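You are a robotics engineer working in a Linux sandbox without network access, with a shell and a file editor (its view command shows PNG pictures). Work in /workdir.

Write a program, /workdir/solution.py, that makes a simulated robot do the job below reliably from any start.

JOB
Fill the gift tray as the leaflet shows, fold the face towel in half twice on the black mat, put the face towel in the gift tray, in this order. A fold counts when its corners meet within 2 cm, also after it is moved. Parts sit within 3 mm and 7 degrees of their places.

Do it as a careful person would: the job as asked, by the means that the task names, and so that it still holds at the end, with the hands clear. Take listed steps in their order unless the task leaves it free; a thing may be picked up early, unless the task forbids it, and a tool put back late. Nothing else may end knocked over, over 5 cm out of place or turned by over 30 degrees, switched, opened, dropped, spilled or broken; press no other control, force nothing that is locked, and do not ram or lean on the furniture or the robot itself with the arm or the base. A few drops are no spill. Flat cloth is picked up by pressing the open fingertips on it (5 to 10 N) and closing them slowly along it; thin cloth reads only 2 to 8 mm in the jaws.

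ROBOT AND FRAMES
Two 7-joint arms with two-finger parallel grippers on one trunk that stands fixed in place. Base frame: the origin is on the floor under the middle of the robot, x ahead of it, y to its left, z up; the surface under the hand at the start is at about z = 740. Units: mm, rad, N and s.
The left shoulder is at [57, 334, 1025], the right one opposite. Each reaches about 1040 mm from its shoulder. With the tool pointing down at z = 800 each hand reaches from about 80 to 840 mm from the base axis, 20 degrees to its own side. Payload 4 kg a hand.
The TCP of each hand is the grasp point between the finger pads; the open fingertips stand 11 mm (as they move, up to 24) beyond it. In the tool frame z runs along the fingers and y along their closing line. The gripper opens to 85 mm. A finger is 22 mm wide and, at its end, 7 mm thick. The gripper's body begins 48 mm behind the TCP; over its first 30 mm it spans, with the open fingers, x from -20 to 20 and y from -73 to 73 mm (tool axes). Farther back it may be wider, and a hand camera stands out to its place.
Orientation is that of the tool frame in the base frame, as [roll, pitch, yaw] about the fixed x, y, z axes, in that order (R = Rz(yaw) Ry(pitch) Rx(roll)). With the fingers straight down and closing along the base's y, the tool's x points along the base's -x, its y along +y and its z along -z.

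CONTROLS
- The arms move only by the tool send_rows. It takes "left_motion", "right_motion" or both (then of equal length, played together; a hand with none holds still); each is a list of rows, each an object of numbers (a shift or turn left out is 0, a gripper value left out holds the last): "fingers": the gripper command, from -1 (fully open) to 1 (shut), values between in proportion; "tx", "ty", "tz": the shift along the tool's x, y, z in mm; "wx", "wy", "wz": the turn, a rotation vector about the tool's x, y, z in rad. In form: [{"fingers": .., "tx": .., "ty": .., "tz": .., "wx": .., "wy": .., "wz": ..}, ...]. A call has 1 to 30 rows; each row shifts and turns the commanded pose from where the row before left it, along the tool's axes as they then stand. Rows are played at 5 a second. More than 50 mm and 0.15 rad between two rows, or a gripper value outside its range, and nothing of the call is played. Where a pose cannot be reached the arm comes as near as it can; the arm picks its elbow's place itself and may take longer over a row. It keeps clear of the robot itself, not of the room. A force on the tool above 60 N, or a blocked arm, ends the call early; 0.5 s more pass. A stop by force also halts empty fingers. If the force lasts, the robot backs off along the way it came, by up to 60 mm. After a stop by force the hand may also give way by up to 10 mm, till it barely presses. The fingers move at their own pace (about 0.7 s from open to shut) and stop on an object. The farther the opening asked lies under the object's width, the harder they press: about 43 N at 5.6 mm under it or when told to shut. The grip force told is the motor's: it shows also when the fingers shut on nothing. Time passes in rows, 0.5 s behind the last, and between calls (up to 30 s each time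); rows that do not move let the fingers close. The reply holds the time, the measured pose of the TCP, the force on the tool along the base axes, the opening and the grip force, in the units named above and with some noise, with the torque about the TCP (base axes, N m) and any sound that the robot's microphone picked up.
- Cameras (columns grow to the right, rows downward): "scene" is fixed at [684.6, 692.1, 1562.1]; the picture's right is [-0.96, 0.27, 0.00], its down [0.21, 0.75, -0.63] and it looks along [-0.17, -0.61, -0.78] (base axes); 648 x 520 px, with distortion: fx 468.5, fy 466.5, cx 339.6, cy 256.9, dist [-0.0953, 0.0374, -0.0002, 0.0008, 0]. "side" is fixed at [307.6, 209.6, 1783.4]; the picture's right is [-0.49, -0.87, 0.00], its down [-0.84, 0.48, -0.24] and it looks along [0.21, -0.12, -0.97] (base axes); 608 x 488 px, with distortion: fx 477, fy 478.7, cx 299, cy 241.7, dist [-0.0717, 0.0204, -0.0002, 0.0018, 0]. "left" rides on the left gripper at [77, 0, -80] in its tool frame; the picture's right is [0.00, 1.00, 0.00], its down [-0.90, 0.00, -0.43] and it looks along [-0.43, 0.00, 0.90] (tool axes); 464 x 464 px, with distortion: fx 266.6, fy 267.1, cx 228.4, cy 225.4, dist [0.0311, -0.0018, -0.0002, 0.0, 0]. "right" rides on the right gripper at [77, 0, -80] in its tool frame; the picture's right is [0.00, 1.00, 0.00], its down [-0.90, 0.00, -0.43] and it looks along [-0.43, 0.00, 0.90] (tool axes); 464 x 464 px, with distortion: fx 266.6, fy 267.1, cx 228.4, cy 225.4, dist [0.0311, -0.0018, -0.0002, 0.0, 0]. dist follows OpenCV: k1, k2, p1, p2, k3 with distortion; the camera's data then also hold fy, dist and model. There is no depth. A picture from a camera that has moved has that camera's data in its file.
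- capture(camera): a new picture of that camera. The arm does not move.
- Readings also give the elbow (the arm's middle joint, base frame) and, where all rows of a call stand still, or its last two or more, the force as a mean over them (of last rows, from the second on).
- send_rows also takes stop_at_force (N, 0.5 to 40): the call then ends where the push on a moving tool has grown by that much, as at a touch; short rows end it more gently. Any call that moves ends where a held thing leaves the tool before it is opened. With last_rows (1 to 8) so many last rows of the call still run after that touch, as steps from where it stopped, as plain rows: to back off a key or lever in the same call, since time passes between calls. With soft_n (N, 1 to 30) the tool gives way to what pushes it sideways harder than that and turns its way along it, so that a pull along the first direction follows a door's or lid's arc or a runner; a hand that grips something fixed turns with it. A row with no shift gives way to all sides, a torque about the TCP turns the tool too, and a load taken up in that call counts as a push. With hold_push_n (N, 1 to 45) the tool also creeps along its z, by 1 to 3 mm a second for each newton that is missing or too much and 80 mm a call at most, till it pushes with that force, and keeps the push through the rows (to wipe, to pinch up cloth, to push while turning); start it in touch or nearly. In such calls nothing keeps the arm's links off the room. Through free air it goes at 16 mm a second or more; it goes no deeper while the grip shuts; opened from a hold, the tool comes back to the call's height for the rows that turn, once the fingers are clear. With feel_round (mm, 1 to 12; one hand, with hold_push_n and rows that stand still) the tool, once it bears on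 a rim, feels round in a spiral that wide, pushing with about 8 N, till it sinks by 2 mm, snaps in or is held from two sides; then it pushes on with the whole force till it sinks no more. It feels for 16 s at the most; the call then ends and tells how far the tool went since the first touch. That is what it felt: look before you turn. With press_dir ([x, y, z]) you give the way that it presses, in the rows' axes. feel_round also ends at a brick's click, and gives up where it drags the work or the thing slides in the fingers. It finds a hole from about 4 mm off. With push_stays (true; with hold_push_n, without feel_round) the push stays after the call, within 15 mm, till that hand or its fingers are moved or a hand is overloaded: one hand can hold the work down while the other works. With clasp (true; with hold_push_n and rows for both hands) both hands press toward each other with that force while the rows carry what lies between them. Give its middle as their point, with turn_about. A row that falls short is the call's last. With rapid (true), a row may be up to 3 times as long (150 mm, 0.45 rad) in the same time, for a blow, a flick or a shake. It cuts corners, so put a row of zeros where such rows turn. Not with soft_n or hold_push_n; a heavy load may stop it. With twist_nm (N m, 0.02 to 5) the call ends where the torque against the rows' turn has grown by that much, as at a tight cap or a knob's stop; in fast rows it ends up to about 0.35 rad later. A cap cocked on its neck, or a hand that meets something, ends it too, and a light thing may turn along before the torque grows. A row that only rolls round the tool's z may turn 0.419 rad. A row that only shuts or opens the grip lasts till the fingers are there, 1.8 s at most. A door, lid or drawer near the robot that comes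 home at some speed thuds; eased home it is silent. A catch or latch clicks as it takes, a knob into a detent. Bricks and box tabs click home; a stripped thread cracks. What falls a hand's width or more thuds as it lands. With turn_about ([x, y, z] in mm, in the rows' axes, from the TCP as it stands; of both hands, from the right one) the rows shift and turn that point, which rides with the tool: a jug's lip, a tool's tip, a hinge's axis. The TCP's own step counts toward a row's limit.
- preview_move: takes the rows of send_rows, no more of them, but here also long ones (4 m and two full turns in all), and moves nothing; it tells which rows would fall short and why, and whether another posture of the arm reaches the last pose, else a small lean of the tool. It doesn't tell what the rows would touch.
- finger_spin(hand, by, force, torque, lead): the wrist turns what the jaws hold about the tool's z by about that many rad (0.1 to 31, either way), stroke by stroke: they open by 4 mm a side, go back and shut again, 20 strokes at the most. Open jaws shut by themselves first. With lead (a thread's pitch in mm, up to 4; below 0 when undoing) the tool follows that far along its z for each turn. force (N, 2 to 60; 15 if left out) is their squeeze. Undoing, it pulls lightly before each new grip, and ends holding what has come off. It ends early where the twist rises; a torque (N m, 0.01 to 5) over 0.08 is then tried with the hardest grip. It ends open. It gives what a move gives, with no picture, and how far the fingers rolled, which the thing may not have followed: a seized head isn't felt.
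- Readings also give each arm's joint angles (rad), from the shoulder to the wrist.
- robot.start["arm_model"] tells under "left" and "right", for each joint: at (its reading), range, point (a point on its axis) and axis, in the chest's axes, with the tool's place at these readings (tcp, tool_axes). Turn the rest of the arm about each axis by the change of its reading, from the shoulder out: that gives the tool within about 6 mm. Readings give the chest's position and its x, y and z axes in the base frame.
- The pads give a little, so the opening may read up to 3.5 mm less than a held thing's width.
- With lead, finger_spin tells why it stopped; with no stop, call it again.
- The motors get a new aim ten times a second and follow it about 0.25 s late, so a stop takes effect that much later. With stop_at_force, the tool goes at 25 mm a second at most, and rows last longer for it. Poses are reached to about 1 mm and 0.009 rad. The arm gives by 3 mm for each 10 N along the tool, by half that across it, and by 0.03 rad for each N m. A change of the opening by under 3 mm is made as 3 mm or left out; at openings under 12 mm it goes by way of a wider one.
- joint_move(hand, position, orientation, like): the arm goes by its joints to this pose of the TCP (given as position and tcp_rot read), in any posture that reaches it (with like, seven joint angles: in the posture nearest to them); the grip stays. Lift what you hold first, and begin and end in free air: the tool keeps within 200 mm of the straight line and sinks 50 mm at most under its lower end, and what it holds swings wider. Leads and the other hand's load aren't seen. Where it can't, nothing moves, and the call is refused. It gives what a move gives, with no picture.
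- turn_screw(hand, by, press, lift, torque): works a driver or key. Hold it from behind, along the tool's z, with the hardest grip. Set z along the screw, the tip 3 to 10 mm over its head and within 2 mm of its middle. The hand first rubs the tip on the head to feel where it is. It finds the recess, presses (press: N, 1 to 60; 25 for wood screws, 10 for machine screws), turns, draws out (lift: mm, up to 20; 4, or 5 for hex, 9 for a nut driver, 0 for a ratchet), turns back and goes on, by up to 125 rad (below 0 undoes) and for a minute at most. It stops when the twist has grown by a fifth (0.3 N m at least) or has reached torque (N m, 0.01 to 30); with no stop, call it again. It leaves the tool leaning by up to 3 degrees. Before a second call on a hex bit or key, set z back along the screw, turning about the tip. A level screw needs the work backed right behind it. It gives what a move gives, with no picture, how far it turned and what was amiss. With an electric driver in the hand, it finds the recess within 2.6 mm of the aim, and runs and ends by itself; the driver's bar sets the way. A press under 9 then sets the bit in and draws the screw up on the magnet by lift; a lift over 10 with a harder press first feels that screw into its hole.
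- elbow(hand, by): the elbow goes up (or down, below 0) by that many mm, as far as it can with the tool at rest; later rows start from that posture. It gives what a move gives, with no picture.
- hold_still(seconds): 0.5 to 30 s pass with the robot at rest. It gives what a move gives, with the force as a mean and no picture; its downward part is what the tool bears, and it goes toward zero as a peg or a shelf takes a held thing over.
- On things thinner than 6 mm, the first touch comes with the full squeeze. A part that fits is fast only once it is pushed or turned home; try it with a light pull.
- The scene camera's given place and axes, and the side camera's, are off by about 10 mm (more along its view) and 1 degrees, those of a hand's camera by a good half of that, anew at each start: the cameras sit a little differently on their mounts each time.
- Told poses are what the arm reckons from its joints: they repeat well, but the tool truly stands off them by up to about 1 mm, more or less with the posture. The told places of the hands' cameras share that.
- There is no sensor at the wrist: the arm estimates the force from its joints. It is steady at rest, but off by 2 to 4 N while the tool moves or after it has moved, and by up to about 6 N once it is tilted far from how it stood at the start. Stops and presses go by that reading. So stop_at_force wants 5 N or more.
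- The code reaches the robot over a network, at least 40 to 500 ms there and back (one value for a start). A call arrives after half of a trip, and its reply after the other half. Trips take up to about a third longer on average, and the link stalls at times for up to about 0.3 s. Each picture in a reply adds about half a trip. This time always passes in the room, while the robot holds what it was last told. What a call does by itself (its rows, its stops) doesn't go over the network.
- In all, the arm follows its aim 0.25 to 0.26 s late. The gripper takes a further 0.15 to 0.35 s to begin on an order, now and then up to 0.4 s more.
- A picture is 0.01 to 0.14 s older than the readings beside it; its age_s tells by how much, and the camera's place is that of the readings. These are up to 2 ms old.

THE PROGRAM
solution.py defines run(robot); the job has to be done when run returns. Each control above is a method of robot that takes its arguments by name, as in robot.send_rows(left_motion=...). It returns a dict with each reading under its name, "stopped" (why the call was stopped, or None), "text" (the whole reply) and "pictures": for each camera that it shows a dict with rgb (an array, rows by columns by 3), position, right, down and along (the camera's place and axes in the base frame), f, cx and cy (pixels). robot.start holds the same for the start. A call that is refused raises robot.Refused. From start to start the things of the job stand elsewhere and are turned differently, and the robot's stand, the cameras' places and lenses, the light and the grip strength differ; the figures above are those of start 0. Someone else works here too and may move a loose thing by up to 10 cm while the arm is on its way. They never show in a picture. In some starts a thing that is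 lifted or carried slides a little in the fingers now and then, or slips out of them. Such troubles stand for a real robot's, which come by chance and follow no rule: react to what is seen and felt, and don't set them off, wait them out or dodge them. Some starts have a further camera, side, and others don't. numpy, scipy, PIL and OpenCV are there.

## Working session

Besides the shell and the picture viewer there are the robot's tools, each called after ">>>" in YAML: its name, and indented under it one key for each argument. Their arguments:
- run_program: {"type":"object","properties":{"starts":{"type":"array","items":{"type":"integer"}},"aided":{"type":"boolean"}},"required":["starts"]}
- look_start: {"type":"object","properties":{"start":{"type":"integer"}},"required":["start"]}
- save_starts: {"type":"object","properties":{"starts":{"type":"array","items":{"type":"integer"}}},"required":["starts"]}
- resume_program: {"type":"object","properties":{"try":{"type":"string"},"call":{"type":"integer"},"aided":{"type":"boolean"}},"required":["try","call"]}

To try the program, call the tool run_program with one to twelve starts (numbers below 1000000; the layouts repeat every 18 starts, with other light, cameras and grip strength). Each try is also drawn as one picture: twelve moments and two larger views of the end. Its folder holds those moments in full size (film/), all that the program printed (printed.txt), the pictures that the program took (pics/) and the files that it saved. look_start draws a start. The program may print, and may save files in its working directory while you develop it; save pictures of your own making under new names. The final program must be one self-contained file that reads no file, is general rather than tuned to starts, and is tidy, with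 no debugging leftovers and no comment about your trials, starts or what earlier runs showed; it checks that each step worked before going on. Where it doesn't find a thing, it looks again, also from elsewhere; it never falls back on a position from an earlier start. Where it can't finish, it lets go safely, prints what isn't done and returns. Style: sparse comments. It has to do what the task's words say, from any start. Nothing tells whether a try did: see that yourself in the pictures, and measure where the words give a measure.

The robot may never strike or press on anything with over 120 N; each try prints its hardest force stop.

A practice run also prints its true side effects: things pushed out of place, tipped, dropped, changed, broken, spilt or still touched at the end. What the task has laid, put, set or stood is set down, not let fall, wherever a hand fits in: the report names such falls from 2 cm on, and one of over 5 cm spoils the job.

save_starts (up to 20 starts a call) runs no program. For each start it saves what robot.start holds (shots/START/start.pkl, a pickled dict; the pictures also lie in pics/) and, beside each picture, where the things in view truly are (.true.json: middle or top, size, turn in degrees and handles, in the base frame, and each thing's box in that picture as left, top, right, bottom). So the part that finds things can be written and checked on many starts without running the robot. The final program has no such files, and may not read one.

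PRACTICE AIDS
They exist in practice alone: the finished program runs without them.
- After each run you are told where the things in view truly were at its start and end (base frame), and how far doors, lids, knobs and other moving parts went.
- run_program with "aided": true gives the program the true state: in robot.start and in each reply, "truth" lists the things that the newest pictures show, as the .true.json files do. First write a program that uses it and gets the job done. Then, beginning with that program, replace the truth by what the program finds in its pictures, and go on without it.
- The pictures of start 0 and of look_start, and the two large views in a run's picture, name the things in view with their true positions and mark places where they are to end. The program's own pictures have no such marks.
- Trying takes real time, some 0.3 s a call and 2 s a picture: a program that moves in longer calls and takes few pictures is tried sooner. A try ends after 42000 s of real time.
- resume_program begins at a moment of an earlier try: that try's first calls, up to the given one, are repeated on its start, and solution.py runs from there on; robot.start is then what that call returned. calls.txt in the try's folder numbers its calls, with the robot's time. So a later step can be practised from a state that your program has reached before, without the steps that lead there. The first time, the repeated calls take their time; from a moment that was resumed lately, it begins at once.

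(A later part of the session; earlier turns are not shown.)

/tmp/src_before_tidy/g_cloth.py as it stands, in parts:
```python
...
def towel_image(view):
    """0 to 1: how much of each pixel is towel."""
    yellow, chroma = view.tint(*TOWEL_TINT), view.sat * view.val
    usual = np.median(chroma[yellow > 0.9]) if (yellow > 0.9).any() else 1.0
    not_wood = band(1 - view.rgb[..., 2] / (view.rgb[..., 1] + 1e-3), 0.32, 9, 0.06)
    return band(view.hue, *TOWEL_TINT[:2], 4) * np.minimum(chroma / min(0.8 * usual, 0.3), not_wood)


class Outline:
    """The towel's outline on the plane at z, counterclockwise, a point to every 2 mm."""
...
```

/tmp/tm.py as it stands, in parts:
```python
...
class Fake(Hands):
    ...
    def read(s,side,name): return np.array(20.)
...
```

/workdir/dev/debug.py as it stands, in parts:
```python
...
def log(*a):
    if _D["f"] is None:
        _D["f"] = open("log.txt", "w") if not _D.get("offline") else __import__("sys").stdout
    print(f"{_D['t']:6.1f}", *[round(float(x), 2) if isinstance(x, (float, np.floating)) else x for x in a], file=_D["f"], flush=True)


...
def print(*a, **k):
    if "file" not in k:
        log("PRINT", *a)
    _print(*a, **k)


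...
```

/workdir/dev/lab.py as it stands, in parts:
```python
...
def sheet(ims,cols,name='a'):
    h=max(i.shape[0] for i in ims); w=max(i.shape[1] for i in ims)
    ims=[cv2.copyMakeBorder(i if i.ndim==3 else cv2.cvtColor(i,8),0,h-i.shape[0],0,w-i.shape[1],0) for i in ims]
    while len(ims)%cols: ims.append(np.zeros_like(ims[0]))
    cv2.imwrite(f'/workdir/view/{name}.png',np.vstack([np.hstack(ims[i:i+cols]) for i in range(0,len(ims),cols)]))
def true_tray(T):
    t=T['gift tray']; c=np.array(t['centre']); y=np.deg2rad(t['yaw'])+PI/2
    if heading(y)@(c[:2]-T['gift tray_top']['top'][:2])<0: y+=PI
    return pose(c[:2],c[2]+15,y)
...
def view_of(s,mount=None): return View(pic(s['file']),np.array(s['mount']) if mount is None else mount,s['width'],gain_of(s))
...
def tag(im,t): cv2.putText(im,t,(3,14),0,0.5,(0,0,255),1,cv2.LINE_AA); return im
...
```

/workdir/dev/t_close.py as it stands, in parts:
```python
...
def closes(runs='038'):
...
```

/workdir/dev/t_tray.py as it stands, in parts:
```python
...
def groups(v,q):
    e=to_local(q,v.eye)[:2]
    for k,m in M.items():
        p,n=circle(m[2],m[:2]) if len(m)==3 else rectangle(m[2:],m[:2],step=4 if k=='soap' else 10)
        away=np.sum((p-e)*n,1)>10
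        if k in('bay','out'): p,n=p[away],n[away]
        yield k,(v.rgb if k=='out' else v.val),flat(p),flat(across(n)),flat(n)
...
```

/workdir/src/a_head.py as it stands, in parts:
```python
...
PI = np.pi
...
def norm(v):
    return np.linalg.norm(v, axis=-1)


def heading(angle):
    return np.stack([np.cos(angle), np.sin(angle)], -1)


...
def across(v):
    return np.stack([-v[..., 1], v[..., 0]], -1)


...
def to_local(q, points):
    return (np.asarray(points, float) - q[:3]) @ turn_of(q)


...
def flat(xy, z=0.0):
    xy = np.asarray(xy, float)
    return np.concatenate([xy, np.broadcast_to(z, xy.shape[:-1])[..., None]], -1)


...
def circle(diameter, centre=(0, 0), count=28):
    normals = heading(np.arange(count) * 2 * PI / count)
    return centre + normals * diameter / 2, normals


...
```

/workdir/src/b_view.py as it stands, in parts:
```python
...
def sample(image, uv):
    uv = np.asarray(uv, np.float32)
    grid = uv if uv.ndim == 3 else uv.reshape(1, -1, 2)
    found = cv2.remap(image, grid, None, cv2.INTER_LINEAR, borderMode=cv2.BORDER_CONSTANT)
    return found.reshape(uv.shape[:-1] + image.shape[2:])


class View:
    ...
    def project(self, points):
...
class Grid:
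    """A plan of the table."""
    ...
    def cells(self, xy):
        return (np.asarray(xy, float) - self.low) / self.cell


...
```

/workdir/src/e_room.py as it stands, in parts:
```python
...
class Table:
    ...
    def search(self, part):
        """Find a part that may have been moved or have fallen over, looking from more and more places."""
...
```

View /workdir/view/a.png

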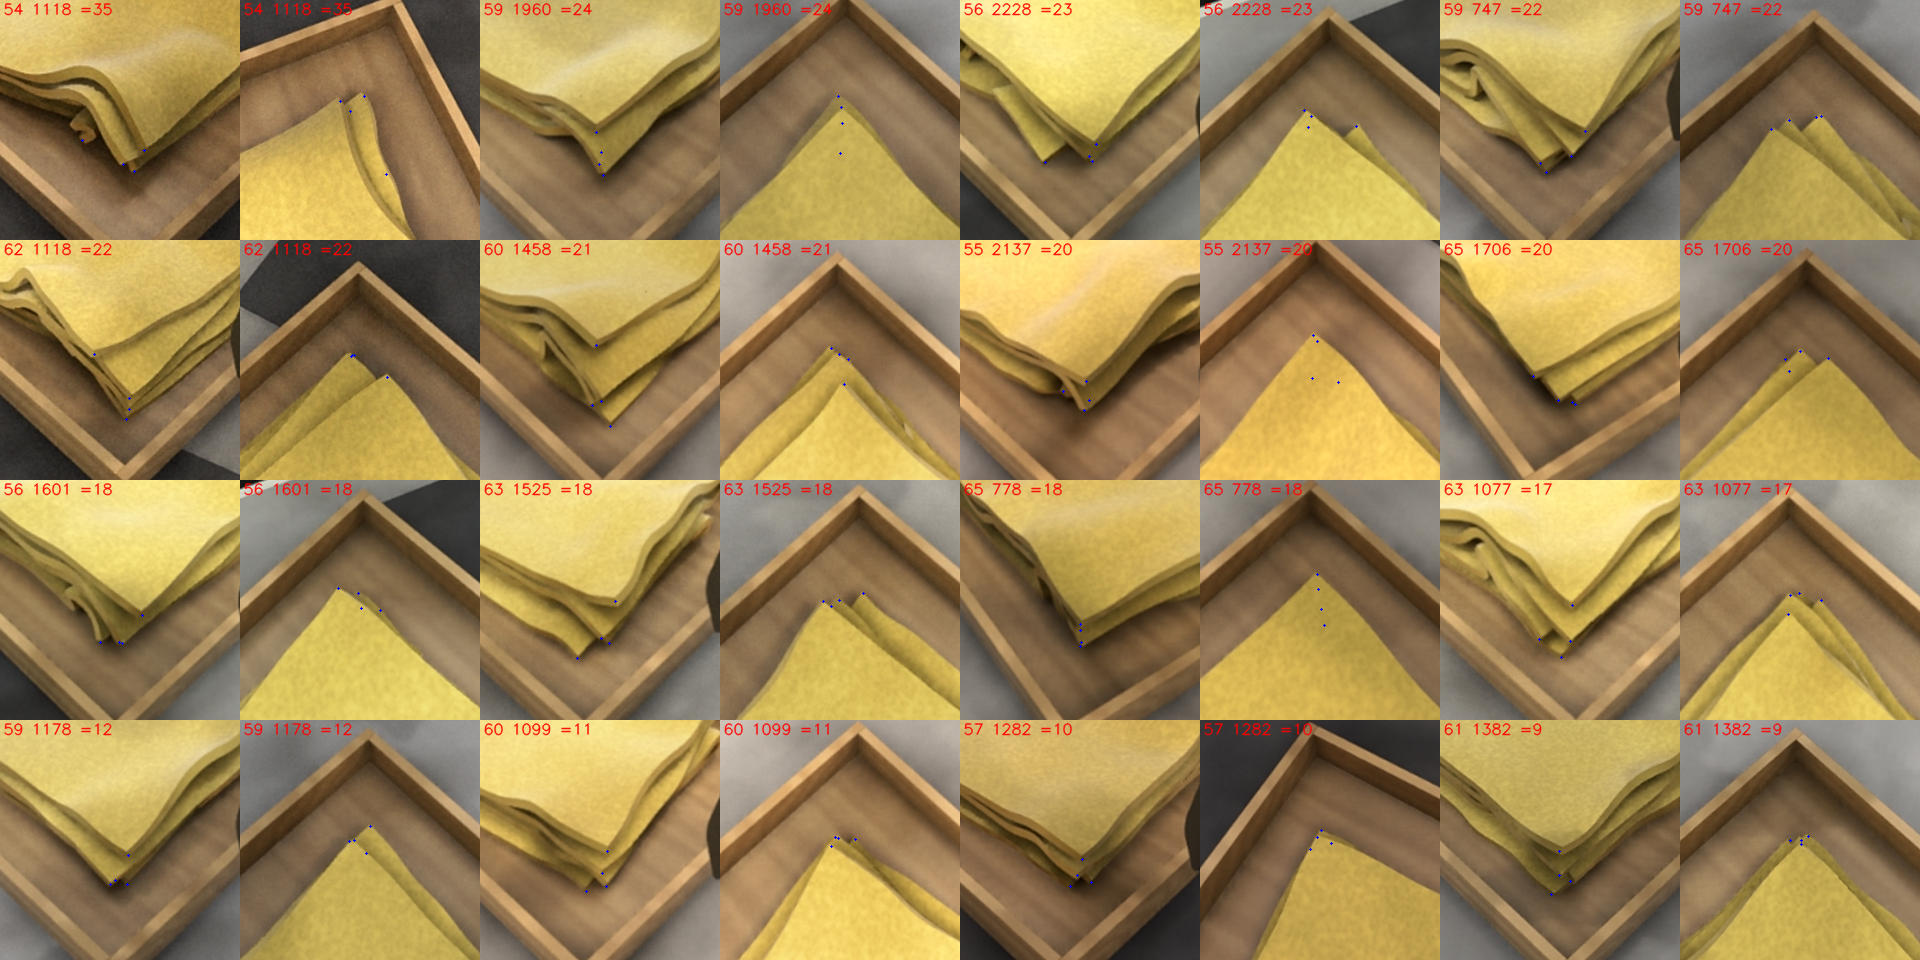

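```bash
cd /workdir; cat src/a_head.py src/d_hands.py
```

```text
"""Fill the gift tray, fold the face towel twice on the mat and lay it in the tray.

Lengths are in mm and angles in rad, in the base frame unless a comment says otherwise.
"""
from contextlib import suppress
from copy import copy
from dataclasses import dataclass, replace
from itertools import permutations, product

import cv2
import numpy as np
from scipy.ndimage import gaussian_filter1d, maximum_filter1d
from scipy.optimize import least_squares
from scipy.spatial.transform import Rotation

PI = np.pi
SIDES = ("left", "right")
SIGN = {"left": 1, "right": -1}
OTHER = {"left": "right", "right": "left"}

TABLE_Z = 740.0
MAT_Z = 742.0
MAT_SIZE = (340.0, 430.0)
HIGH_Z = 1060.0     # a hand is clear of everything on the table
OVER_Z = 915.0      # a hand is clear of everything in the work area

# Tray frame: origin in the middle of its top, x towards the pockets.
TRAY_SIZE = (305.5, 192.0)
TRAY_HEIGHT = 30.0
BAY_X, BAY_SIZE = -31.8, (230.0, 181.7)
BAY_DEPTH = 25.0
POCKET_X, POCKET_DEPTH = 117.8, 17.5


class Trouble(Exception):
    """A step that could not be done."""


class Slip(Trouble):
    """The held thing has left the fingers."""


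class Unseen(Trouble):
    """A thing is not in the picture."""


SETBACKS = (Trouble, ValueError, cv2.error)     # a picture that makes no sense can also upset the sums


def insist(action, *arguments):
    for _ in range(2):
        with suppress(Trouble):
            return action(*arguments)
    return action(*arguments)


def likeliest(options):
    return max(options, key=lambda option: option[0])


def cheapest(options):
    return min(options, key=lambda option: option[0], default=(np.inf, None))


# ---------------------------------------------------------------- geometry

def unit(v):
    v = np.asarray(v, float)
    return v / (np.linalg.norm(v, axis=-1, keepdims=True) + 1e-12)


def norm(v):
    return np.linalg.norm(v, axis=-1)


def heading(angle):
    return np.stack([np.cos(angle), np.sin(angle)], -1)


def angle_of(v):
    return np.arctan2(v[..., 1], v[..., 0])


def across(v):
    return np.stack([-v[..., 1], v[..., 0]], -1)


def wrap(angle, period=2 * PI):
    return (angle + period / 2) % period - period / 2


def pose(xy, z, yaw=0.0, tilt=(0.0, 0.0)):
    """Place, yaw about the vertical, then a tilt that swings the lower end towards `tilt`."""
    return np.array([xy[0], xy[1], z, yaw, tilt[0], tilt[1]], float)


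def turn_of(q):
    return (Rotation.from_rotvec([q[5], -q[4], 0]) * Rotation.from_rotvec([0, 0, q[3]])).as_matrix()


def pose_of(place, turn, near_yaw=0.0):
    tilt = -unit(turn[:2, 2]) * np.arccos(np.clip(turn[2, 2], -1, 1))
    x_axis = Rotation.from_rotvec([-tilt[1], tilt[0], 0]).apply(turn[:, 0])
    return np.r_[place, near_yaw + wrap(angle_of(x_axis) - near_yaw), tilt]


def to_base(q, points):
    return np.asarray(points, float) @ turn_of(q).T + q[:3]


def to_local(q, points):
    return (np.asarray(points, float) - q[:3]) @ turn_of(q)


def carried(q, hand, new_hand):
    """The pose of a held thing after the hand has moved."""
    turn = turn_of(new_hand) @ turn_of(hand).T
    return pose_of(new_hand[:3] + turn @ (q[:3] - hand[:3]), turn @ turn_of(q))


def raised(q, by):
    return q + [0, 0, by, 0, 0, 0]


def shifted(q, xy):
    return q + np.r_[xy, 0, 0, 0, 0]


def at_height(q, z):
    return raised(q, z - q[2])


def flat(xy, z=0.0):
    xy = np.asarray(xy, float)
    return np.concatenate([xy, np.broadcast_to(z, xy.shape[:-1])[..., None]], -1)


def rectangle(size, centre=(0, 0), step=6.0, inset=3.0):
    """Points along a rectangle's sides, with their outward normals."""
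    points, normals = [], []
    for axis, side in product((0, 1), (1, -1)):
        half = size[1 - axis] / 2 - inset
        normal = np.eye(2)[axis] * side
        along = np.linspace(-half, half, max(3, int(2 * half / step)))
        points.append(centre + normal * size[axis] / 2 + np.outer(along, across(normal)))
        normals.append(np.tile(normal, (len(along), 1)))
    return np.vstack(points), np.vstack(normals)


def circle(diameter, centre=(0, 0), count=28):
    normals = heading(np.arange(count) * 2 * PI / count)
    return centre + normals * diameter / 2, normals


def is_apart(xy, others):
    return all(norm(xy - other) > 18 for other in others)


def box_gap(q, size, xy):
    """Distance of points outside a level rectangle; below 0 inside."""
    ahead = heading(q[3])
    offset = np.asarray(xy, float) - q[:2]
    over = np.abs(np.stack([offset @ ahead, offset @ across(ahead)], -1)) - np.divide(size, 2)
    return norm(np.maximum(over, 0)) + np.minimum(over.max(-1), 0)


# ---------------------------------------------------------------- hands

# A hand's pose has z pointing back along the tool, the jaws closing along y and the camera towards -x.
TOOL_AXES = np.diag([-1.0, 1.0, -1.0])
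ROW_KEYS = ("tx", "ty", "tz", "wx", "wy", "wz")
WRIST_LENGTH, NEAREST, REACH = 309.5, 265.0, 724.0
WRIST_TURN = (0.1, 5.55)
ELBOW_UP = [0.0, 0.3, 0.0, 1.4, 0.0, 1.4, 2.7]
OPEN = 85.0


def shoulder(side):
    return np.array([60.0, 330.0 * SIGN[side], 1025.0])


def azimuth(side, place):
    return angle_of(np.asarray(place)[:2] - shoulder(side)[:2])


def stretch(side, q):
    return norm(to_base(q, (0, 0, WRIST_LENGTH)) - shoulder(side))


def is_handy(side, place):
    """Whether an arm can work at a place without crossing the other."""
    return SIGN[side] * place[1] > -230


def leaned(side, q):
    """The pose, leaned outwards or inwards as far as it takes to reach it."""
    q = np.array(q, float)
    while not NEAREST < stretch(side, q) < REACH and norm(q[4:]) < 1.1:
        q[4:] += 0.01 * heading(azimuth(side, q)) * np.sign(stretch(side, q) - REACH + 1)
    return q


def wrist_yaws(side, place, yaw, period=2 * PI):
    """The yaws equal to this one that the wrist can take up at that place."""
    low, high = WRIST_TURN
    start = azimuth(side, place)
    return start + SIGN[side] * np.arange((SIGN[side] * (yaw - start) - low) % period + low, high, period)


def nearest_yaw(side, place, yaw):
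    start = azimuth(side, place)
    return start + SIGN[side] * np.clip(SIGN[side] * (yaw - start), *WRIST_TURN)


def tip_length(opening):
    """How far the fingertips stand beyond the TCP."""
    return np.sqrt(57.15 ** 2 - (opening / 2 - 5) ** 2) - 33.15


def gripper_points(opening):
    half, tip = opening / 2, tip_length(opening)
    slices = [(-tip, 11, half + 7), (15 - tip, 11, half + 10), (35 - tip, 12, half + 16), (30, 18, half / 2 + 44)]
    points = [(x * a, y * b, z) for z, x, outer in slices for y in (half, outer) for a in (-1, 0, 1) for b in (-1, 1)]
    points += product((-11, 0, 11), (-half / 2, 0, half / 2), [-tip])
    points += product((-22, 22), (-70, -45, -20, 0, 20, 45, 70), (48, 75))
    points += product((-100, -77, -55), (-22, 0, 22), (58, 100))
    wrist = [flat(circle(width, count=12)[0], z) for width, z in ((100, 85), (110, 130), (170, 180))]
    return np.vstack([points, *wrist])


class Hands:
    def __init__(self, robot):
        self.robot, self.readings = robot, robot.start
        self.mount = {side: np.zeros(6) for side in SIDES}
        self.gain = {}
        self.cramped = set()    # the arms that could not follow a move

    def read(self, side, name):
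        return np.array(self.readings[f"{side}_{name}"], float)

    def width(self, side):
        return float(self.read(side, "grip_width"))

    def holds(self, side):
        return self.width(side) > 1.5 and self.read(side, "grip_force") > 3

    def pose(self, side):
        place = self.read(side, "position")
        turn = Rotation.from_euler("xyz", self.read(side, "tcp_rot")).as_matrix() @ TOOL_AXES
        roll = 2.9 - self.read(side, "joint angles")[6]
        return pose_of(place, turn, azimuth(side, place) + SIGN[side] * roll)

    def rows(self, side, path, widths):
        rows = []
        for before, after in zip([self.pose(side)] + path, path):
            axes = turn_of(before) @ TOOL_AXES
            turn = Rotation.from_matrix(axes.T @ turn_of(after) @ TOOL_AXES).as_rotvec()
            rows.append(dict(zip(ROW_KEYS, np.r_[(after[:3] - before[:3]) @ axes, turn].tolist())))
        if widths is not None:
            for row, width in zip(rows, np.broadcast_to(widths, len(rows))):
                row["fingers"] = float(np.clip(1 - 2 * width / OPEN, -1, 1))
        return rows

    def play(self, paths, widths=None, slack=15.0, **options):
        """Follow lists of poses together. True if a touch ended the move."""
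        count = max(map(len, paths.values()))
        rows = {side: self.rows(side, path, (widths or {}).get(side)) for side, path in paths.items()}
        for first in range(0, count, 30):
            motions = {f"{side}_motion": rows[side][first:first + 30] for side in paths}
            try:
                self.readings = self.robot.send_rows(**motions, **options)
            except self.robot.Refused as refusal:
                raise Trouble(refusal) from None
            log_call(self, paths, min(first + 30, count) - 1, options)  #D
            stopped = self.readings["stopped"]
            if stopped and "left the tool" in stopped:
                raise Slip("it slipped out of the fingers")
            if stopped and "stop_at_force" in options:
                return True
            if stopped and "feel_round" not in options:
                raise Trouble(stopped)
            for side, path in paths.items():
                miss = norm(self.pose(side)[:3] - path[min(first + 30, count) - 1][:3])
                if miss > slack and "hold_push_n" not in options:
                    self.cramped.add(side)
                    raise Trouble(f"the {side} hand fell short of its aim")
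        return False

    def paths(self, goals, step):
        """Straight lines through each hand's poses, which the hands pass at the same times."""
        paths = {side: [self.pose(side)] for side in goals}
        stops = {side: np.reshape(goals[side], (-1, 6)) for side in goals}
        for leg in range(max(map(len, stops.values()))):
            gaps = {side: leaned(side, stops[side][:leg + 1][-1]) - paths[side][-1] for side in stops}
            count = 1 + int(np.max([(norm(gap[:3]) / step, (abs(gap[3]) + norm(gap[4:])) / 0.135)
                                    for gap in gaps.values()]))
            for side, gap in gaps.items():
                paths[side] += list(paths[side][-1] + np.outer(np.arange(1, count + 1) / count, gap))
        return {side: path[1:] + path[-1:] for side, path in paths.items()}

    def can_follow(self, side, stops):
        path = self.paths({side: stops}, 100)[side]
        rows = self.rows(side, path[::-(len(path) // 30 + 1)][::-1], None)
        try:
            log("   preview", self.robot.preview_move(**{f"{side}_motion": rows})["text"][:200])  #D
            return "would fall short" not in self.robot.preview_move(**{f"{side}_motion": rows})["text"]
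        except self.robot.Refused:
            return False

    def move(self, goals, widths=None, step=42.0, **options):
        return self.play(self.paths(goals, step), widths, **options)

    def travel(self, goals, height, widths=None, slack=15.0):
        """Go to each hand's goal, no lower than `height` on the way across."""
        here = {side: self.pose(side) for side in goals}
        legs = [{side: at_height(q, max(q[2], height)) for side, q in ends.items()} for ends in (here, goals)] + [goals]
        if all(q[2] > height - 2 for q in goals.values()):
            del legs[1]
        if all(q[2] > height - 2 for q in here.values()):
            del legs[0]
        self.move({side: [leg[side] for leg in legs] for side in goals}, widths, slack=slack)

    def settle(self, side, goal):
        for _ in range(3):
            miss = goal - self.pose(side)
            if norm(miss[:2]) < 0.4 and abs(miss[2]) < 1.5 and norm(miss[3:]) < 0.008:
                break
            self.move({side: goal - 0.35 * np.clip(miss, -1, 1) * [1, 1, 1, 0, 0, 0]}, step=15)

    def grip(self, widths, count=1, **options):
        ramps = {side: np.linspace(self.width(side), width, count + 1)[1:] for side, width in widths.items()}
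        self.play({side: [self.pose(side)] * count for side in widths}, ramps, **options)

    def let_go(self):
        """Lower what is still held until it bears on something, open the fingers and lift the hands."""
        for side in SIDES:
            if self.holds(side):
                with suppress(Trouble):
                    self.move({side: at_height(self.pose(side), TABLE_Z + 20)}, step=5, stop_at_force=6)
                with suppress(Trouble):
                    self.grip({side: self.width(side) + 25}, 2)
            self.lift(side)

    def lift(self, side):
        """Take a hand up clear of the work, and a cramped arm back into its usual posture."""
        if self.pose(side)[2] < OVER_Z - 5:
            with suppress(Trouble):
                insist(self.move, {side: at_height(self.pose(side), OVER_Z)}, None, 25)
        if self.read(side, "joint angles")[5] < 0:      # the wrist is bent the wrong way
            self.cramped.add(side)
        for x in (430, 520, 350):
            if side in self.cramped:
                with suppress(self.robot.Refused):
                    self.readings = self.robot.joint_move(hand=side, position=[x, 280 * SIGN[side], HIGH_Z],
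                                                          orientation=[PI, 0, PI], like=ELBOW_UP)
                    log("JOINT MOVE", self.readings["text"])  #D
                    self.cramped.remove(side)

    def look(self, side):
        reply = self.robot.capture(camera=side)
        log_capture(self, side, reply)  #D
        taken = reply["pictures"][side], self.mount[side], self.width(side)
        if side not in self.gain:
            self.gain[side] = white_balance(View(*taken))
        return View(*taken, self.gain[side])
```

```bash
cd /workdir; cat src/e_room.py; cat > /tmp/a.py <<'E'
__name__='x'
exec(open('/workdir/dev/t_close.py').read())
for run,t,got,rel,mx in list(closes('038'))[:3]+list(closes('041'))[:2]:
  for s in got:
    v=view_of(s); c=np.array(s['truth']['face towel']['own_corners']); T=true_tray(s['truth'])
    print(run,to_local(T,v.eye).round(),to_local(T,c.mean(0)).round(),c[:,2].min()-T[2])
E
python /tmp/a.py; python dev/cyc.py 038 | awk '{print}' | python -c "
import sys,re,numpy as np
d=[]
for l in sys.stdin:
    m=re.search(r'\d+/\d+/\d+ +(-?\d+), *(-?\d+) +(-?\d+), *(-?\d+)',l)
    if m: a=list(map(int,m.groups())); d.append((round(np.hypot(*a[:2])),round(np.hypot(*a[2:]))))
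print(sorted(x[0] for x in d)); print(sorted(x[1] for x in d))"
```

```text
# ---------------------------------------------------------------- the table

# The work area, from the middle of the mat. The leaflet leans back behind it.
AREA_FRONT, AREA_BACK, AREA_LEFT, AREA_RIGHT = -230.0, 205.0, 375.0, -520.0
LEAFLET_LEFT = 220.0
TOWEL_TINT = (39, 80, 0.22, 0.25)


class Table:
    """What is known of the things on the table, and the looking that keeps it up to date."""

    def __init__(self, hands):
        self.hands = hands
        self.mat = self.tray = None
        self.places = {}
        self.filled = []
        self.cloth = np.zeros((0, 2))

    # -- room

    def pocket(self, part):
        """The pose of a part in its pocket."""
        return np.r_[to_base(self.tray, (POCKET_X, part.pocket_y, -POCKET_DEPTH)), self.tray[3:]]

    def floor_at(self, xy):
        local = to_local(self.tray, flat(xy, self.tray[2]))[..., :2]
        in_bay = box_gap(pose((BAY_X, 0), 0), BAY_SIZE, local) < 0
        return np.where(box_gap(self.tray, TRAY_SIZE, xy) < 0, self.tray[2] - BAY_DEPTH * in_bay,
                        np.where(box_gap(self.mat, MAT_SIZE, xy) < 0, MAT_Z, TABLE_Z))[()]

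    def border_gap(self, points, thing=None):
        """Distance of points from what stands round the work area, which widens to take in a thing."""
        x, y, z = np.moveaxis(points - np.r_[self.mat[:2], TABLE_Z], -1, 0)
        back, left, beside = AREA_BACK, AREA_LEFT, LEAFLET_LEFT
        if thing is not None:
            tx, ty = thing[:2] - self.mat[:2]
            left = max(left, ty + 45)
            if tx > back + 50 and ty > 100:
                beside = min(beside, ty - 30)
            elif ty < beside:
                back = max(back, tx + 25)
        leaflet = np.maximum.reduce([0.9 * (back + 0.48 * z - x), y - beside, z - 275])
        return np.minimum.reduce([leaflet, np.maximum(left - y, z - 160), np.maximum(y - AREA_RIGHT, z - 90)])

    def in_area(self, xy):
        x, y = xy - self.mat[:2]
        return AREA_FRONT - 10 < x < 430 and AREA_RIGHT + 20 < y < 470

    def tray_gap(self, points):
        local = to_local(self.tray, points)
        return np.maximum.reduce([box_gap(np.zeros(6), TRAY_SIZE, local[:, :2]), local[:, 2],
                                  -box_gap(pose((BAY_X, 0), 0), BAY_SIZE, local[:, :2])])

    def gap(self, points, part=None, leeway=0.0):
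        """Distance of points from everything but the table and that part."""
        gaps = [self.border_gap(points, self.places.get(part)) + leeway, self.tray_gap(points)]
        gaps += [other.gap(q, points) for other, q in self.places.items() if other is not part]
        if len(self.cloth):
            beside = norm(points[:, None, :2] - self.cloth).min(1)
            gaps.append(np.maximum(beside + 4, points[:, 2] - TABLE_Z - 45))
        return np.min(gaps, 0)

    # -- looking

    def outlook(self, side, xy, z=HIGH_Z, yaw=0.0, back=0.0):
        """A pose to look from, lifted until the hand is clear of what stands round the work area."""
        yaw = nearest_yaw(side, xy, yaw)
        place = np.asarray(xy) - back * heading(yaw)
        q = pose(place, z, nearest_yaw(side, place, yaw))
        while q[2] < HIGH_Z and self.border_gap(to_base(leaned(side, q), gripper_points(OPEN))).min() < 12:
            q = raised(q, 20)
        return q

    def look_from(self, goals, height=OVER_Z):
        self.hands.travel(goals, height, {side: OPEN for side in goals if not self.hands.holds(side)}, 80)
        return {side: self.hands.look(side) for side in goals}

    def make_room(self, side, *places):
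        """Take the other hand away from where this one is to work."""
        other = OTHER[side]
        least = max(SIGN[other] * place[1] for place in places) + 330
        if SIGN[other] * self.hands.pose(other)[1] < least - 20:
            xy = (min(self.mat[0] - 70, 450), SIGN[other] * max(least, 200))
            self.hands.travel({other: self.outlook(other, xy)}, OVER_Z)

    def survey(self):
        """Find the mat and the tray, and by their edges how the cameras sit on the hands."""
        views = {side: [] for side in SIDES}
        for x, y in ((430, 215), (520, 170), (330, 280), (500, 330)):
            goals = {side: self.outlook(side, (x, y * SIGN[side]), 1130) for side in SIDES}
            for side, view in self.look_from(goals, HIGH_Z).items():
                views[side].append(view)
            self.mat = find_mat(views["left"] + views["right"])
            self.tray = find_tray(views["right"][-1:], self.filled)
            if self.mat is not None and self.tray is not None and self.calibrate(views["right"][-1]):
                return
        raise Trouble("the mat or the tray is not to be seen")

    def calibrate(self, overview):
        views = {"left": [], "right": [overview]}
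        for offset, left_yaw, along, roll, z in (((-60, 230), 0, 20, 0.1, 990), ((60, 200), PI / 2, 80, 1.6, 930),
                                                 ((0, 200), PI, 20, 3.1, 990), ((150, 230), 0.6, 80, 4.6, 930)):
            xy = to_base(self.tray, (along, 0, 0))[:2]
            goals = {"left": self.outlook("left", self.mat[:2] + offset, HIGH_Z, left_yaw),
                     "right": self.outlook("right", xy, z, azimuth("right", xy) - roll)}
            for side, view in self.look_from(goals).items():
                views[side].append(view)
        mount_spread = (6, 6, 9, 0.012, 0.012, 0.012)
        self.mat, mat_share = fit_outline(views["left"], mat_outline, self.mat, (10, 10, 0.1, 0.05, 1e-4, 1e-4),
                                          (18, 10, 6, 4, 2, 2), mount_spread)
        self.tray[2:] = tray_top(self.mat, self.tray), self.tray[3], 0, 0
        for outline, reaches in ((tray_contour, (28, 16, 8, 4)), (tray_outline(self.filled), (4, 3, 2, 2))):
            self.tray, share = fit_outline(views["right"], outline, self.tray, (10, 10, 0.05, 0.05, 0.007, 0.007),
                                           reaches, mount_spread)
        log("calibrated", self.mat, self.tray, mat_share, share, *self.hands.mount.values())  #D
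        if mat_share < 0.6 or share < 0.75:
            self.hands.mount["left"][:] = self.hands.mount["right"][:] = 0
            return False
        self.spot_parts(views["left"])
        return True

    def follow_tray(self, views, hidden=(), least_share=0.62):
        """Bring the tray's pose up to date. False if the views do not show the tray."""
        def fit(start, reaches, tilt=2e-4, outline=tray_outline(self.filled)):
            parts = [part.hull(carried(self.pocket(part), self.tray, start)) for part in self.filled]
            return fit_outline([view.without([*parts, *hidden]) for view in views], outline, start,
                               (3, 3, 0.02, 0.02, tilt, tilt), reaches)

        rough = fit(self.tray, (14, 8, 4), outline=tray_contour)[0]
        tray, share = max((fit(start, (3, 2, 2)) for start in (self.tray, rough)), key=lambda item: item[1])
        if share < least_share and (found := find_tray(views, self.filled)) is not None:
            tray, share = fit(at_height(found, tray_top(self.mat, found)), (4, 2, 2), 0.005)
        log("tray", tray, share, tray_error(tray))  #D
        if share < least_share:
            return False
        self.tray = tray
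        self.places.update({part: self.pocket(part) for part in self.filled})
        return True

    def find_tray_again(self):
        for shift in ((0, 0), (-60, 80), (60, -80)):
            goal = self.outlook("right", self.tray[:2] + shift, 1100, back=40)
            self.make_room("right", goal)
            if self.follow_tray([self.look_from({"right": goal})["right"]]):
                return
        raise Trouble("the tray is not to be seen")

    def refresh(self):
        """Look over the whole work area again."""
        goals = {"left": self.outlook("left", self.mat[:2] + (-70, 190), 1080),
                 "right": self.outlook("right", (self.tray[0] - 50, min(self.tray[1], self.mat[1] - 230)))}
        views = list(self.look_from(goals).values())
        if not self.follow_tray(views[1:]):
            self.find_tray_again()
        grid = Grid(self.mat[:2] - 330, self.mat[:2] + 330, 6)
        yellow, _ = grid.plan(views, lambda view: view.tint(*TOWEL_TINT), TABLE_Z + 10)
        mask = cv2.morphologyEx((yellow > 0.4).astype(np.uint8), cv2.MORPH_OPEN, np.ones((3, 3)))
        mask[box_gap(self.tray, TRAY_SIZE, grid.xy) < 15] = 0
        self.cloth = grid.xy[::2, ::2][mask[::2, ::2] > 0]
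        return views

    # -- parts

    def last_seen(self, part):
        return part.middle(self.places[part])[:2] if part in self.places else None

    def sightings(self, views, part, tilts, known, tried=()):
        """(score, pose) of what looks like the part, the likeliest first; the leaflet's pictures count for less."""
        seeds = [known] * (known is not None) + [xy for xy in blob_places(views, part) if self.in_area(xy)]
        found = []
        for xy in [xy for xy in seeds if is_apart(xy, tried)][:20]:
            score, q = likeliest(best_shift(views, part, part.resting(stance, xy, self.floor_at(xy)), 15, 3)
                                 for stance in part.stances(tilts))
            xy = part.middle(q)[:2]
            if score > 0.1 and is_apart(xy, tried):
                moved = 0 if known is None else min(norm(xy - known), 180)
                at_leaflet = xy[0] > self.mat[0] + AREA_BACK + 15 and xy[1] < self.mat[1] + 100
                found.append(((score + fit_part(views, part, q)[1]) / 2 - moved / 1500 - 0.2 * at_leaflet, q))
        return sorted(found, key=lambda item: -item[0])

    def spot_parts(self, views):
        """Note where the loose parts stand."""
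        for part in PARTS:
            if part not in self.filled and is_upright(self.places.get(part, np.zeros(6))):
                for score, q in self.sightings(views, part, [0], self.last_seen(part))[:1]:
                    log("spot", part.name, score, q, error(part, q))  #D
                    if score > 0.35:
                        self.places[part] = q

    def views_round(self, side, xy, yaws, z=OVER_Z):
        goals = [self.outlook(side, xy, z, yaw, back=55) for yaw in yaws]
        self.make_room(side, *goals)
        return [self.look_from({side: goal})[side] for goal in goals]

    def stance_in(self, views, part, xy):
        """(score, pose) of a part near xy that may stand, lie or lean, also on top of something."""
        floor = self.floor_at(xy)
        tries = [best_shift(views, part, part.resting(stance, xy, floor + lift), 24, 4)
                 for stance in part.stances((0, 0.6, 1.1, PI / 2, 2.0, PI)) for lift in (0, 14, 30)]
        tries.sort(key=lambda item: -item[0])
        kept = []
        for _, q in tries:
            if len(kept) < 7 and all(norm(turn_of(q)[:, 2] - turn_of(other)[:, 2]) > 0.6 or
                                     (part.box and abs(wrap(q[3] - other[3], PI)) > 0.5) for other in kept):
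                kept.append(q)
        fits = []
        for q in kept:
            slides = [0] if is_upright(q) else range(-21, 22, 7)
            along = [q + np.r_[turn_of(q)[:, 2] * slide, 0, 0, 0] for slide in slides]
            q = max(along, key=lambda q: fit_part(views, part, q, (3, 3, 3, 0.15, 0.15, 0.15))[1])
            fits.append(rated_fit(views, part, q))
        for score, q in sorted(fits, key=lambda fit: -fit[0])[:2]:
            for _ in range(3):
                if score > 0.25 and likeliest(fits)[0] < 0.6:
                    score, q = likeliest([(score, q)] + [rated_fit(views, part, near) for near in nudges(part, q)])
                    fits.append((score, q))
        log("   stances", *[f"{s:.2f}/{np.rad2deg(norm(q[4:])):.0f}@{np.rad2deg(angle_of(-q[4:])):.0f}" for s, q in fits])  #D
        return likeliest(fits)

    def sits(self, part, views):
        """Whether the views show the part down in its pocket."""
        q = self.pocket(part)
        sunk, proud = (fit_part(views, part, raised(q, lift), (1, 1, 1, 0.01, 0.01, 0.01), True)[1]
                       for lift in (0, POCKET_DEPTH))
        log("   sits", sunk, proud, error(part, q))  #D
        return sunk > max(proud, 0.35)

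    def check_pockets(self):
        """Strike off the parts that are no longer seen to sit in their pockets."""
        self.find_tray_again()
        row = to_base(self.tray, (POCKET_X, 0, 0))[:2]
        views = self.views_round("right", row, wrist_yaws("right", row, self.tray[3], PI), 940)
        self.follow_tray(views)
        for part in [part for part in self.filled if not self.sits(part, views)]:
            if not (self.examine(part, self.pocket(part)[:2]) and self.is_seated(part)):
                self.filled.remove(part)

    def is_seated(self, part):
        miss = self.places[part][:3] - self.pocket(part)[:3]
        return is_upright(self.places[part]) and norm(miss[:2]) < 4 and abs(miss[2]) < 6

    def examine(self, part, xy):
        """Look at a place from three sides. True if the part is there; its pose is then noted."""
        side = cheapest((abs(norm(xy - shoulder(side)[:2]) - 500), side) for side in SIDES if is_handy(side, xy))[1]
        at_pocket = norm(xy - self.pocket(part)[:2]) < 20
        side = "right" if at_pocket else side
        views = self.views_round(side, xy, azimuth(side, xy) + SIGN[side] * np.array([0.3, 2.1, 4.0]))
        if at_pocket and self.follow_tray(views) and self.sits(part, views):
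            self.places[part] = self.pocket(part)
            return True
        near = [part.middle(q)[:2] for _, q in self.sightings(views, part, (0, PI / 2, PI), xy)]
        score, q = self.stance_in(views, part, next((seen for seen in near if norm(seen - xy) < 90), xy))
        log("examine", part.name, xy, score, q, error(part, q))  #D
        xy = part.middle(q)[:2]
        if score < 0.47 or not self.in_area(xy):
            return False
        if part.label:
            top = turn_of(self.places.get(part, np.zeros(6)))[:, 2]
            log("   twins", [f"{label_score(views, part, twin):.3f}/{np.rad2deg(norm(twin[4:])):.0f}" for twin in part.twins(q)])  #D
            q = max(part.twins(q), key=lambda twin: label_score(views, part, twin) + 0.03 * top @ turn_of(twin)[:, 2])
        standing = is_upright(q) and abs(q[2] - self.floor_at(xy)) < 5
        self.places[part] = pose(xy, self.floor_at(xy), q[3]) if standing else q
        return True

    def search(self, part):
        """Find a part that may have been moved or have fallen over, looking from more and more places."""
        views, tried = self.refresh(), [self.pocket(other)[:2] for other in self.filled]
        known = self.last_seen(part)
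        for look in range(10):
            if look:
                offset = np.array([(80, -60)[look % 2], (320, 220, 170)[look % 3]])
                goals = {side: self.outlook(side, self.mat[:2] + offset * (1, SIGN[side]), 1020 if look < 3 else 940,
                                            SIGN[side] * (look * 1.75 % 5.5)) for side in SIDES}
                views = views[-2:] + list(self.look_from(goals).values())
            for score, q in self.sightings(views, part, (0, PI / 2, PI), known, tried)[:3]:
                xy = part.middle(q)[:2]
                log("  sighting", score, xy, error(part, q))  #D
                if score > (0.15 if look > 1 else 0.3) and is_apart(xy, tried):
                    tried.append(xy)
                    if self.examine(part, xy):
                        return
        raise Trouble("it is not to be seen")
038_start54 [-188.  130.  120.] [-104.   55.   -9.] -16.0
038_start54 [-83.  51. 139.] [-104.   55.   -9.] -16.0
038_start54 [-31. -39. 318.] [-104.   55.   -9.] -16.0
038_start54 [-188.  129.  120.] [-118.   60.  -13.] -21.0
038_start54 [-83.  50. 138.] [-118.   60.  -13.] -21.0
038_start54 [-31. -39. 318.] [-118.   60.  -13.] -21.0
038_start55 [-182.  124.  125.] [-113.   55.  -10.] -22.0
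038_start55 [-92.  43. 144.] [-113.   55.  -10.] -22.0
038_start55 [-64.  10. 323.] [-113.   55.  -10.] -22.0
041_start112 [-218.  173.  164.] [-123.   53.  -12.] -21.0
041_start112 [-86. 172. 101.] [-123.   53.  -12.] -21.0
041_start112 [-209.   45.  118.] [-123.   53.  -12.] -21.0
041_start112 [ 11.   4. 323.] [-123.   53.  -12.] -21.0
041_start112 [-221.  171.  164.] [-120.   54.  -11.] -21.0
041_start112 [-88. 171.  98.] [-120.   54.  -11.] -21.0
041_start112 [-211.   44.  118.] [-120.   54.  -11.] -21.0
041_start112 [  9.   4. 324.] [-120.   54.  -11.] -21.0
[3, 3, 4, 5, 5, 6, 6, 7, 7, 8, 9, 9, 9, 9, 9, 9, 9, 9, 10, 10, 11, 11, 11, 11, 11, 11, 11, 11, 11, 12, 12, 12, 13, 13, 14, 14, 14, 14, 15, 16, 20]
[1, 3, 6, 8, 8, 8, 8, 8, 10, 10, 10, 11, 11, 12, 12, 13, 13, 13, 14, 14, 14, 14, 15, 15, 15, 15, 15, 15, 16, 16, 16, 16, 17, 17, 18, 20, 21, 22, 22, 23, 25]
```

```bash
cd /workdir; cat > dev/t_top.py <<'E'
__name__='x'
exec(open('/workdir/dev/t_close.py').read())
def steps(self, xy):
    uv=self.view.project(flat(xy,self.z))
    shade=np.log(sample(self.view.rgb[...,:2].sum(-1),uv)+0.1)+0.3*sample(towel_image(self.view),uv)
    return np.stack(np.gradient(cv2.GaussianBlur(shade,(0,0),0.8)-cv2.GaussianBlur(shade,(0,0),3))[::-1],-1)
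def tips(self,ways):
    return [self.points[np.argmin(self.points@(mix@ways))] for mix in np.array([(1,0.45),(0.45,1)])]
def top_corner(self,near,ways):
    grid=Grid((-15,-15),(75,75),1.0)
    rise=steps(self,near+grid.xy@ways)
    arms=[]
    for base,sense in ((0,1),(PI/2,-1)):
        best=0
        for way in heading(base+np.linspace(-0.4,0.4,11)):
            step=np.clip(rise@across(way)*sense,-CL,CL).astype(np.float32)
            best=np.maximum(best,np.mean([sample(step,grid.cells(grid.xy[:55,:55]+run*way)) for run in range(2,22)],0))
        arms.append(best)
    score=np.minimum(*arms)/CL
    xy=grid.xy[:55,:55]
    peaks=(score==cv2.dilate(score,np.ones((5,5))))&(score>TH*score.max())
    at=xy[peaks][xy[peaks].sum(1).argmax()]
    return near+at@ways,score,rise
CL=float(os.environ.get('CL',0.012)); TH=float(os.environ.get('TH',0.6))
if len(sys.argv)>1:
  ims=[]
  for run,t,got,rel,mx in sorted(closes(sys.argv[1]),key=lambda c:-c[4]):
    s=got[int(sys.argv[2])]; v=view_of(s); T=true_tray(s['truth']); C=np.array(s['truth']['face towel']['own_corners']); C=C[np.argsort(C[:,2])]
    o=Outline(v,T[:2],764); ways=np.array([heading(T[3]),-across(heading(T[3]))]); o.points=o.points[o.seen]
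    tp=np.array(tips(o,ways)); near=(tp@ways.T).min(0)@ways
    top,score,rise=top_corner(o,near,ways)
    P=np.vstack([tp,top]); est=norm(P[:,None]-P).max()
    print(f'{mx}:{est:.0f} e{norm(top-C[3,:2]):.0f}',end=' | ')
    g=Grid((-15,-15),(40,40),1/3); im=(np.clip(sample(v.rgb,v.project(flat(near+g.xy@ways,764)))[...,::-1],0,1)*255).astype(np.uint8).copy()
    px=lambda p:tuple(np.round(g.cells((p-near)@ways.T)).astype(int))
    for p in tp: cv2.circle(im,px(p),3,(0,160,0),1)
    cv2.circle(im,px(top),4,(0,0,255),1)
    for p in C: cv2.circle(im,px(p[:2]),1,(255,0,0),-1)
    ims+=[tag(im,f'{mx}:{est:.0f}'),cv2.resize((np.clip(score,0,1)*255).astype(np.uint8),im.shape[:2])]
  sheet(ims,10)
E
python dev/t_top.py 038 1
```

```text
35:39 e29 | 24:51 e45 | 23:36 e19 | 22:46 e25 | 22:42 e55 | 21:17 e1 | 20:38 e36 | 20:39 e38 | 18:42 e33 | 18:48 e45 | 18:54 e52 | 17:49 e41 | 17:53 e47 | 16:25 e21 | 16:44 e43 | 16:45 e44 | 15:42 e42 | 13:5 e1 | 13:35 e34 | 12:5 e1 | 12:33 e22 | 12:45 e35 | 11:49 e45 | 11:54 e54 | 10:38 e38 | 10:53 e51 | 10:7 e6 | 10:52 e45 | 9:14 e2 | 8:53 e51 | 8:54 e50 | 
```

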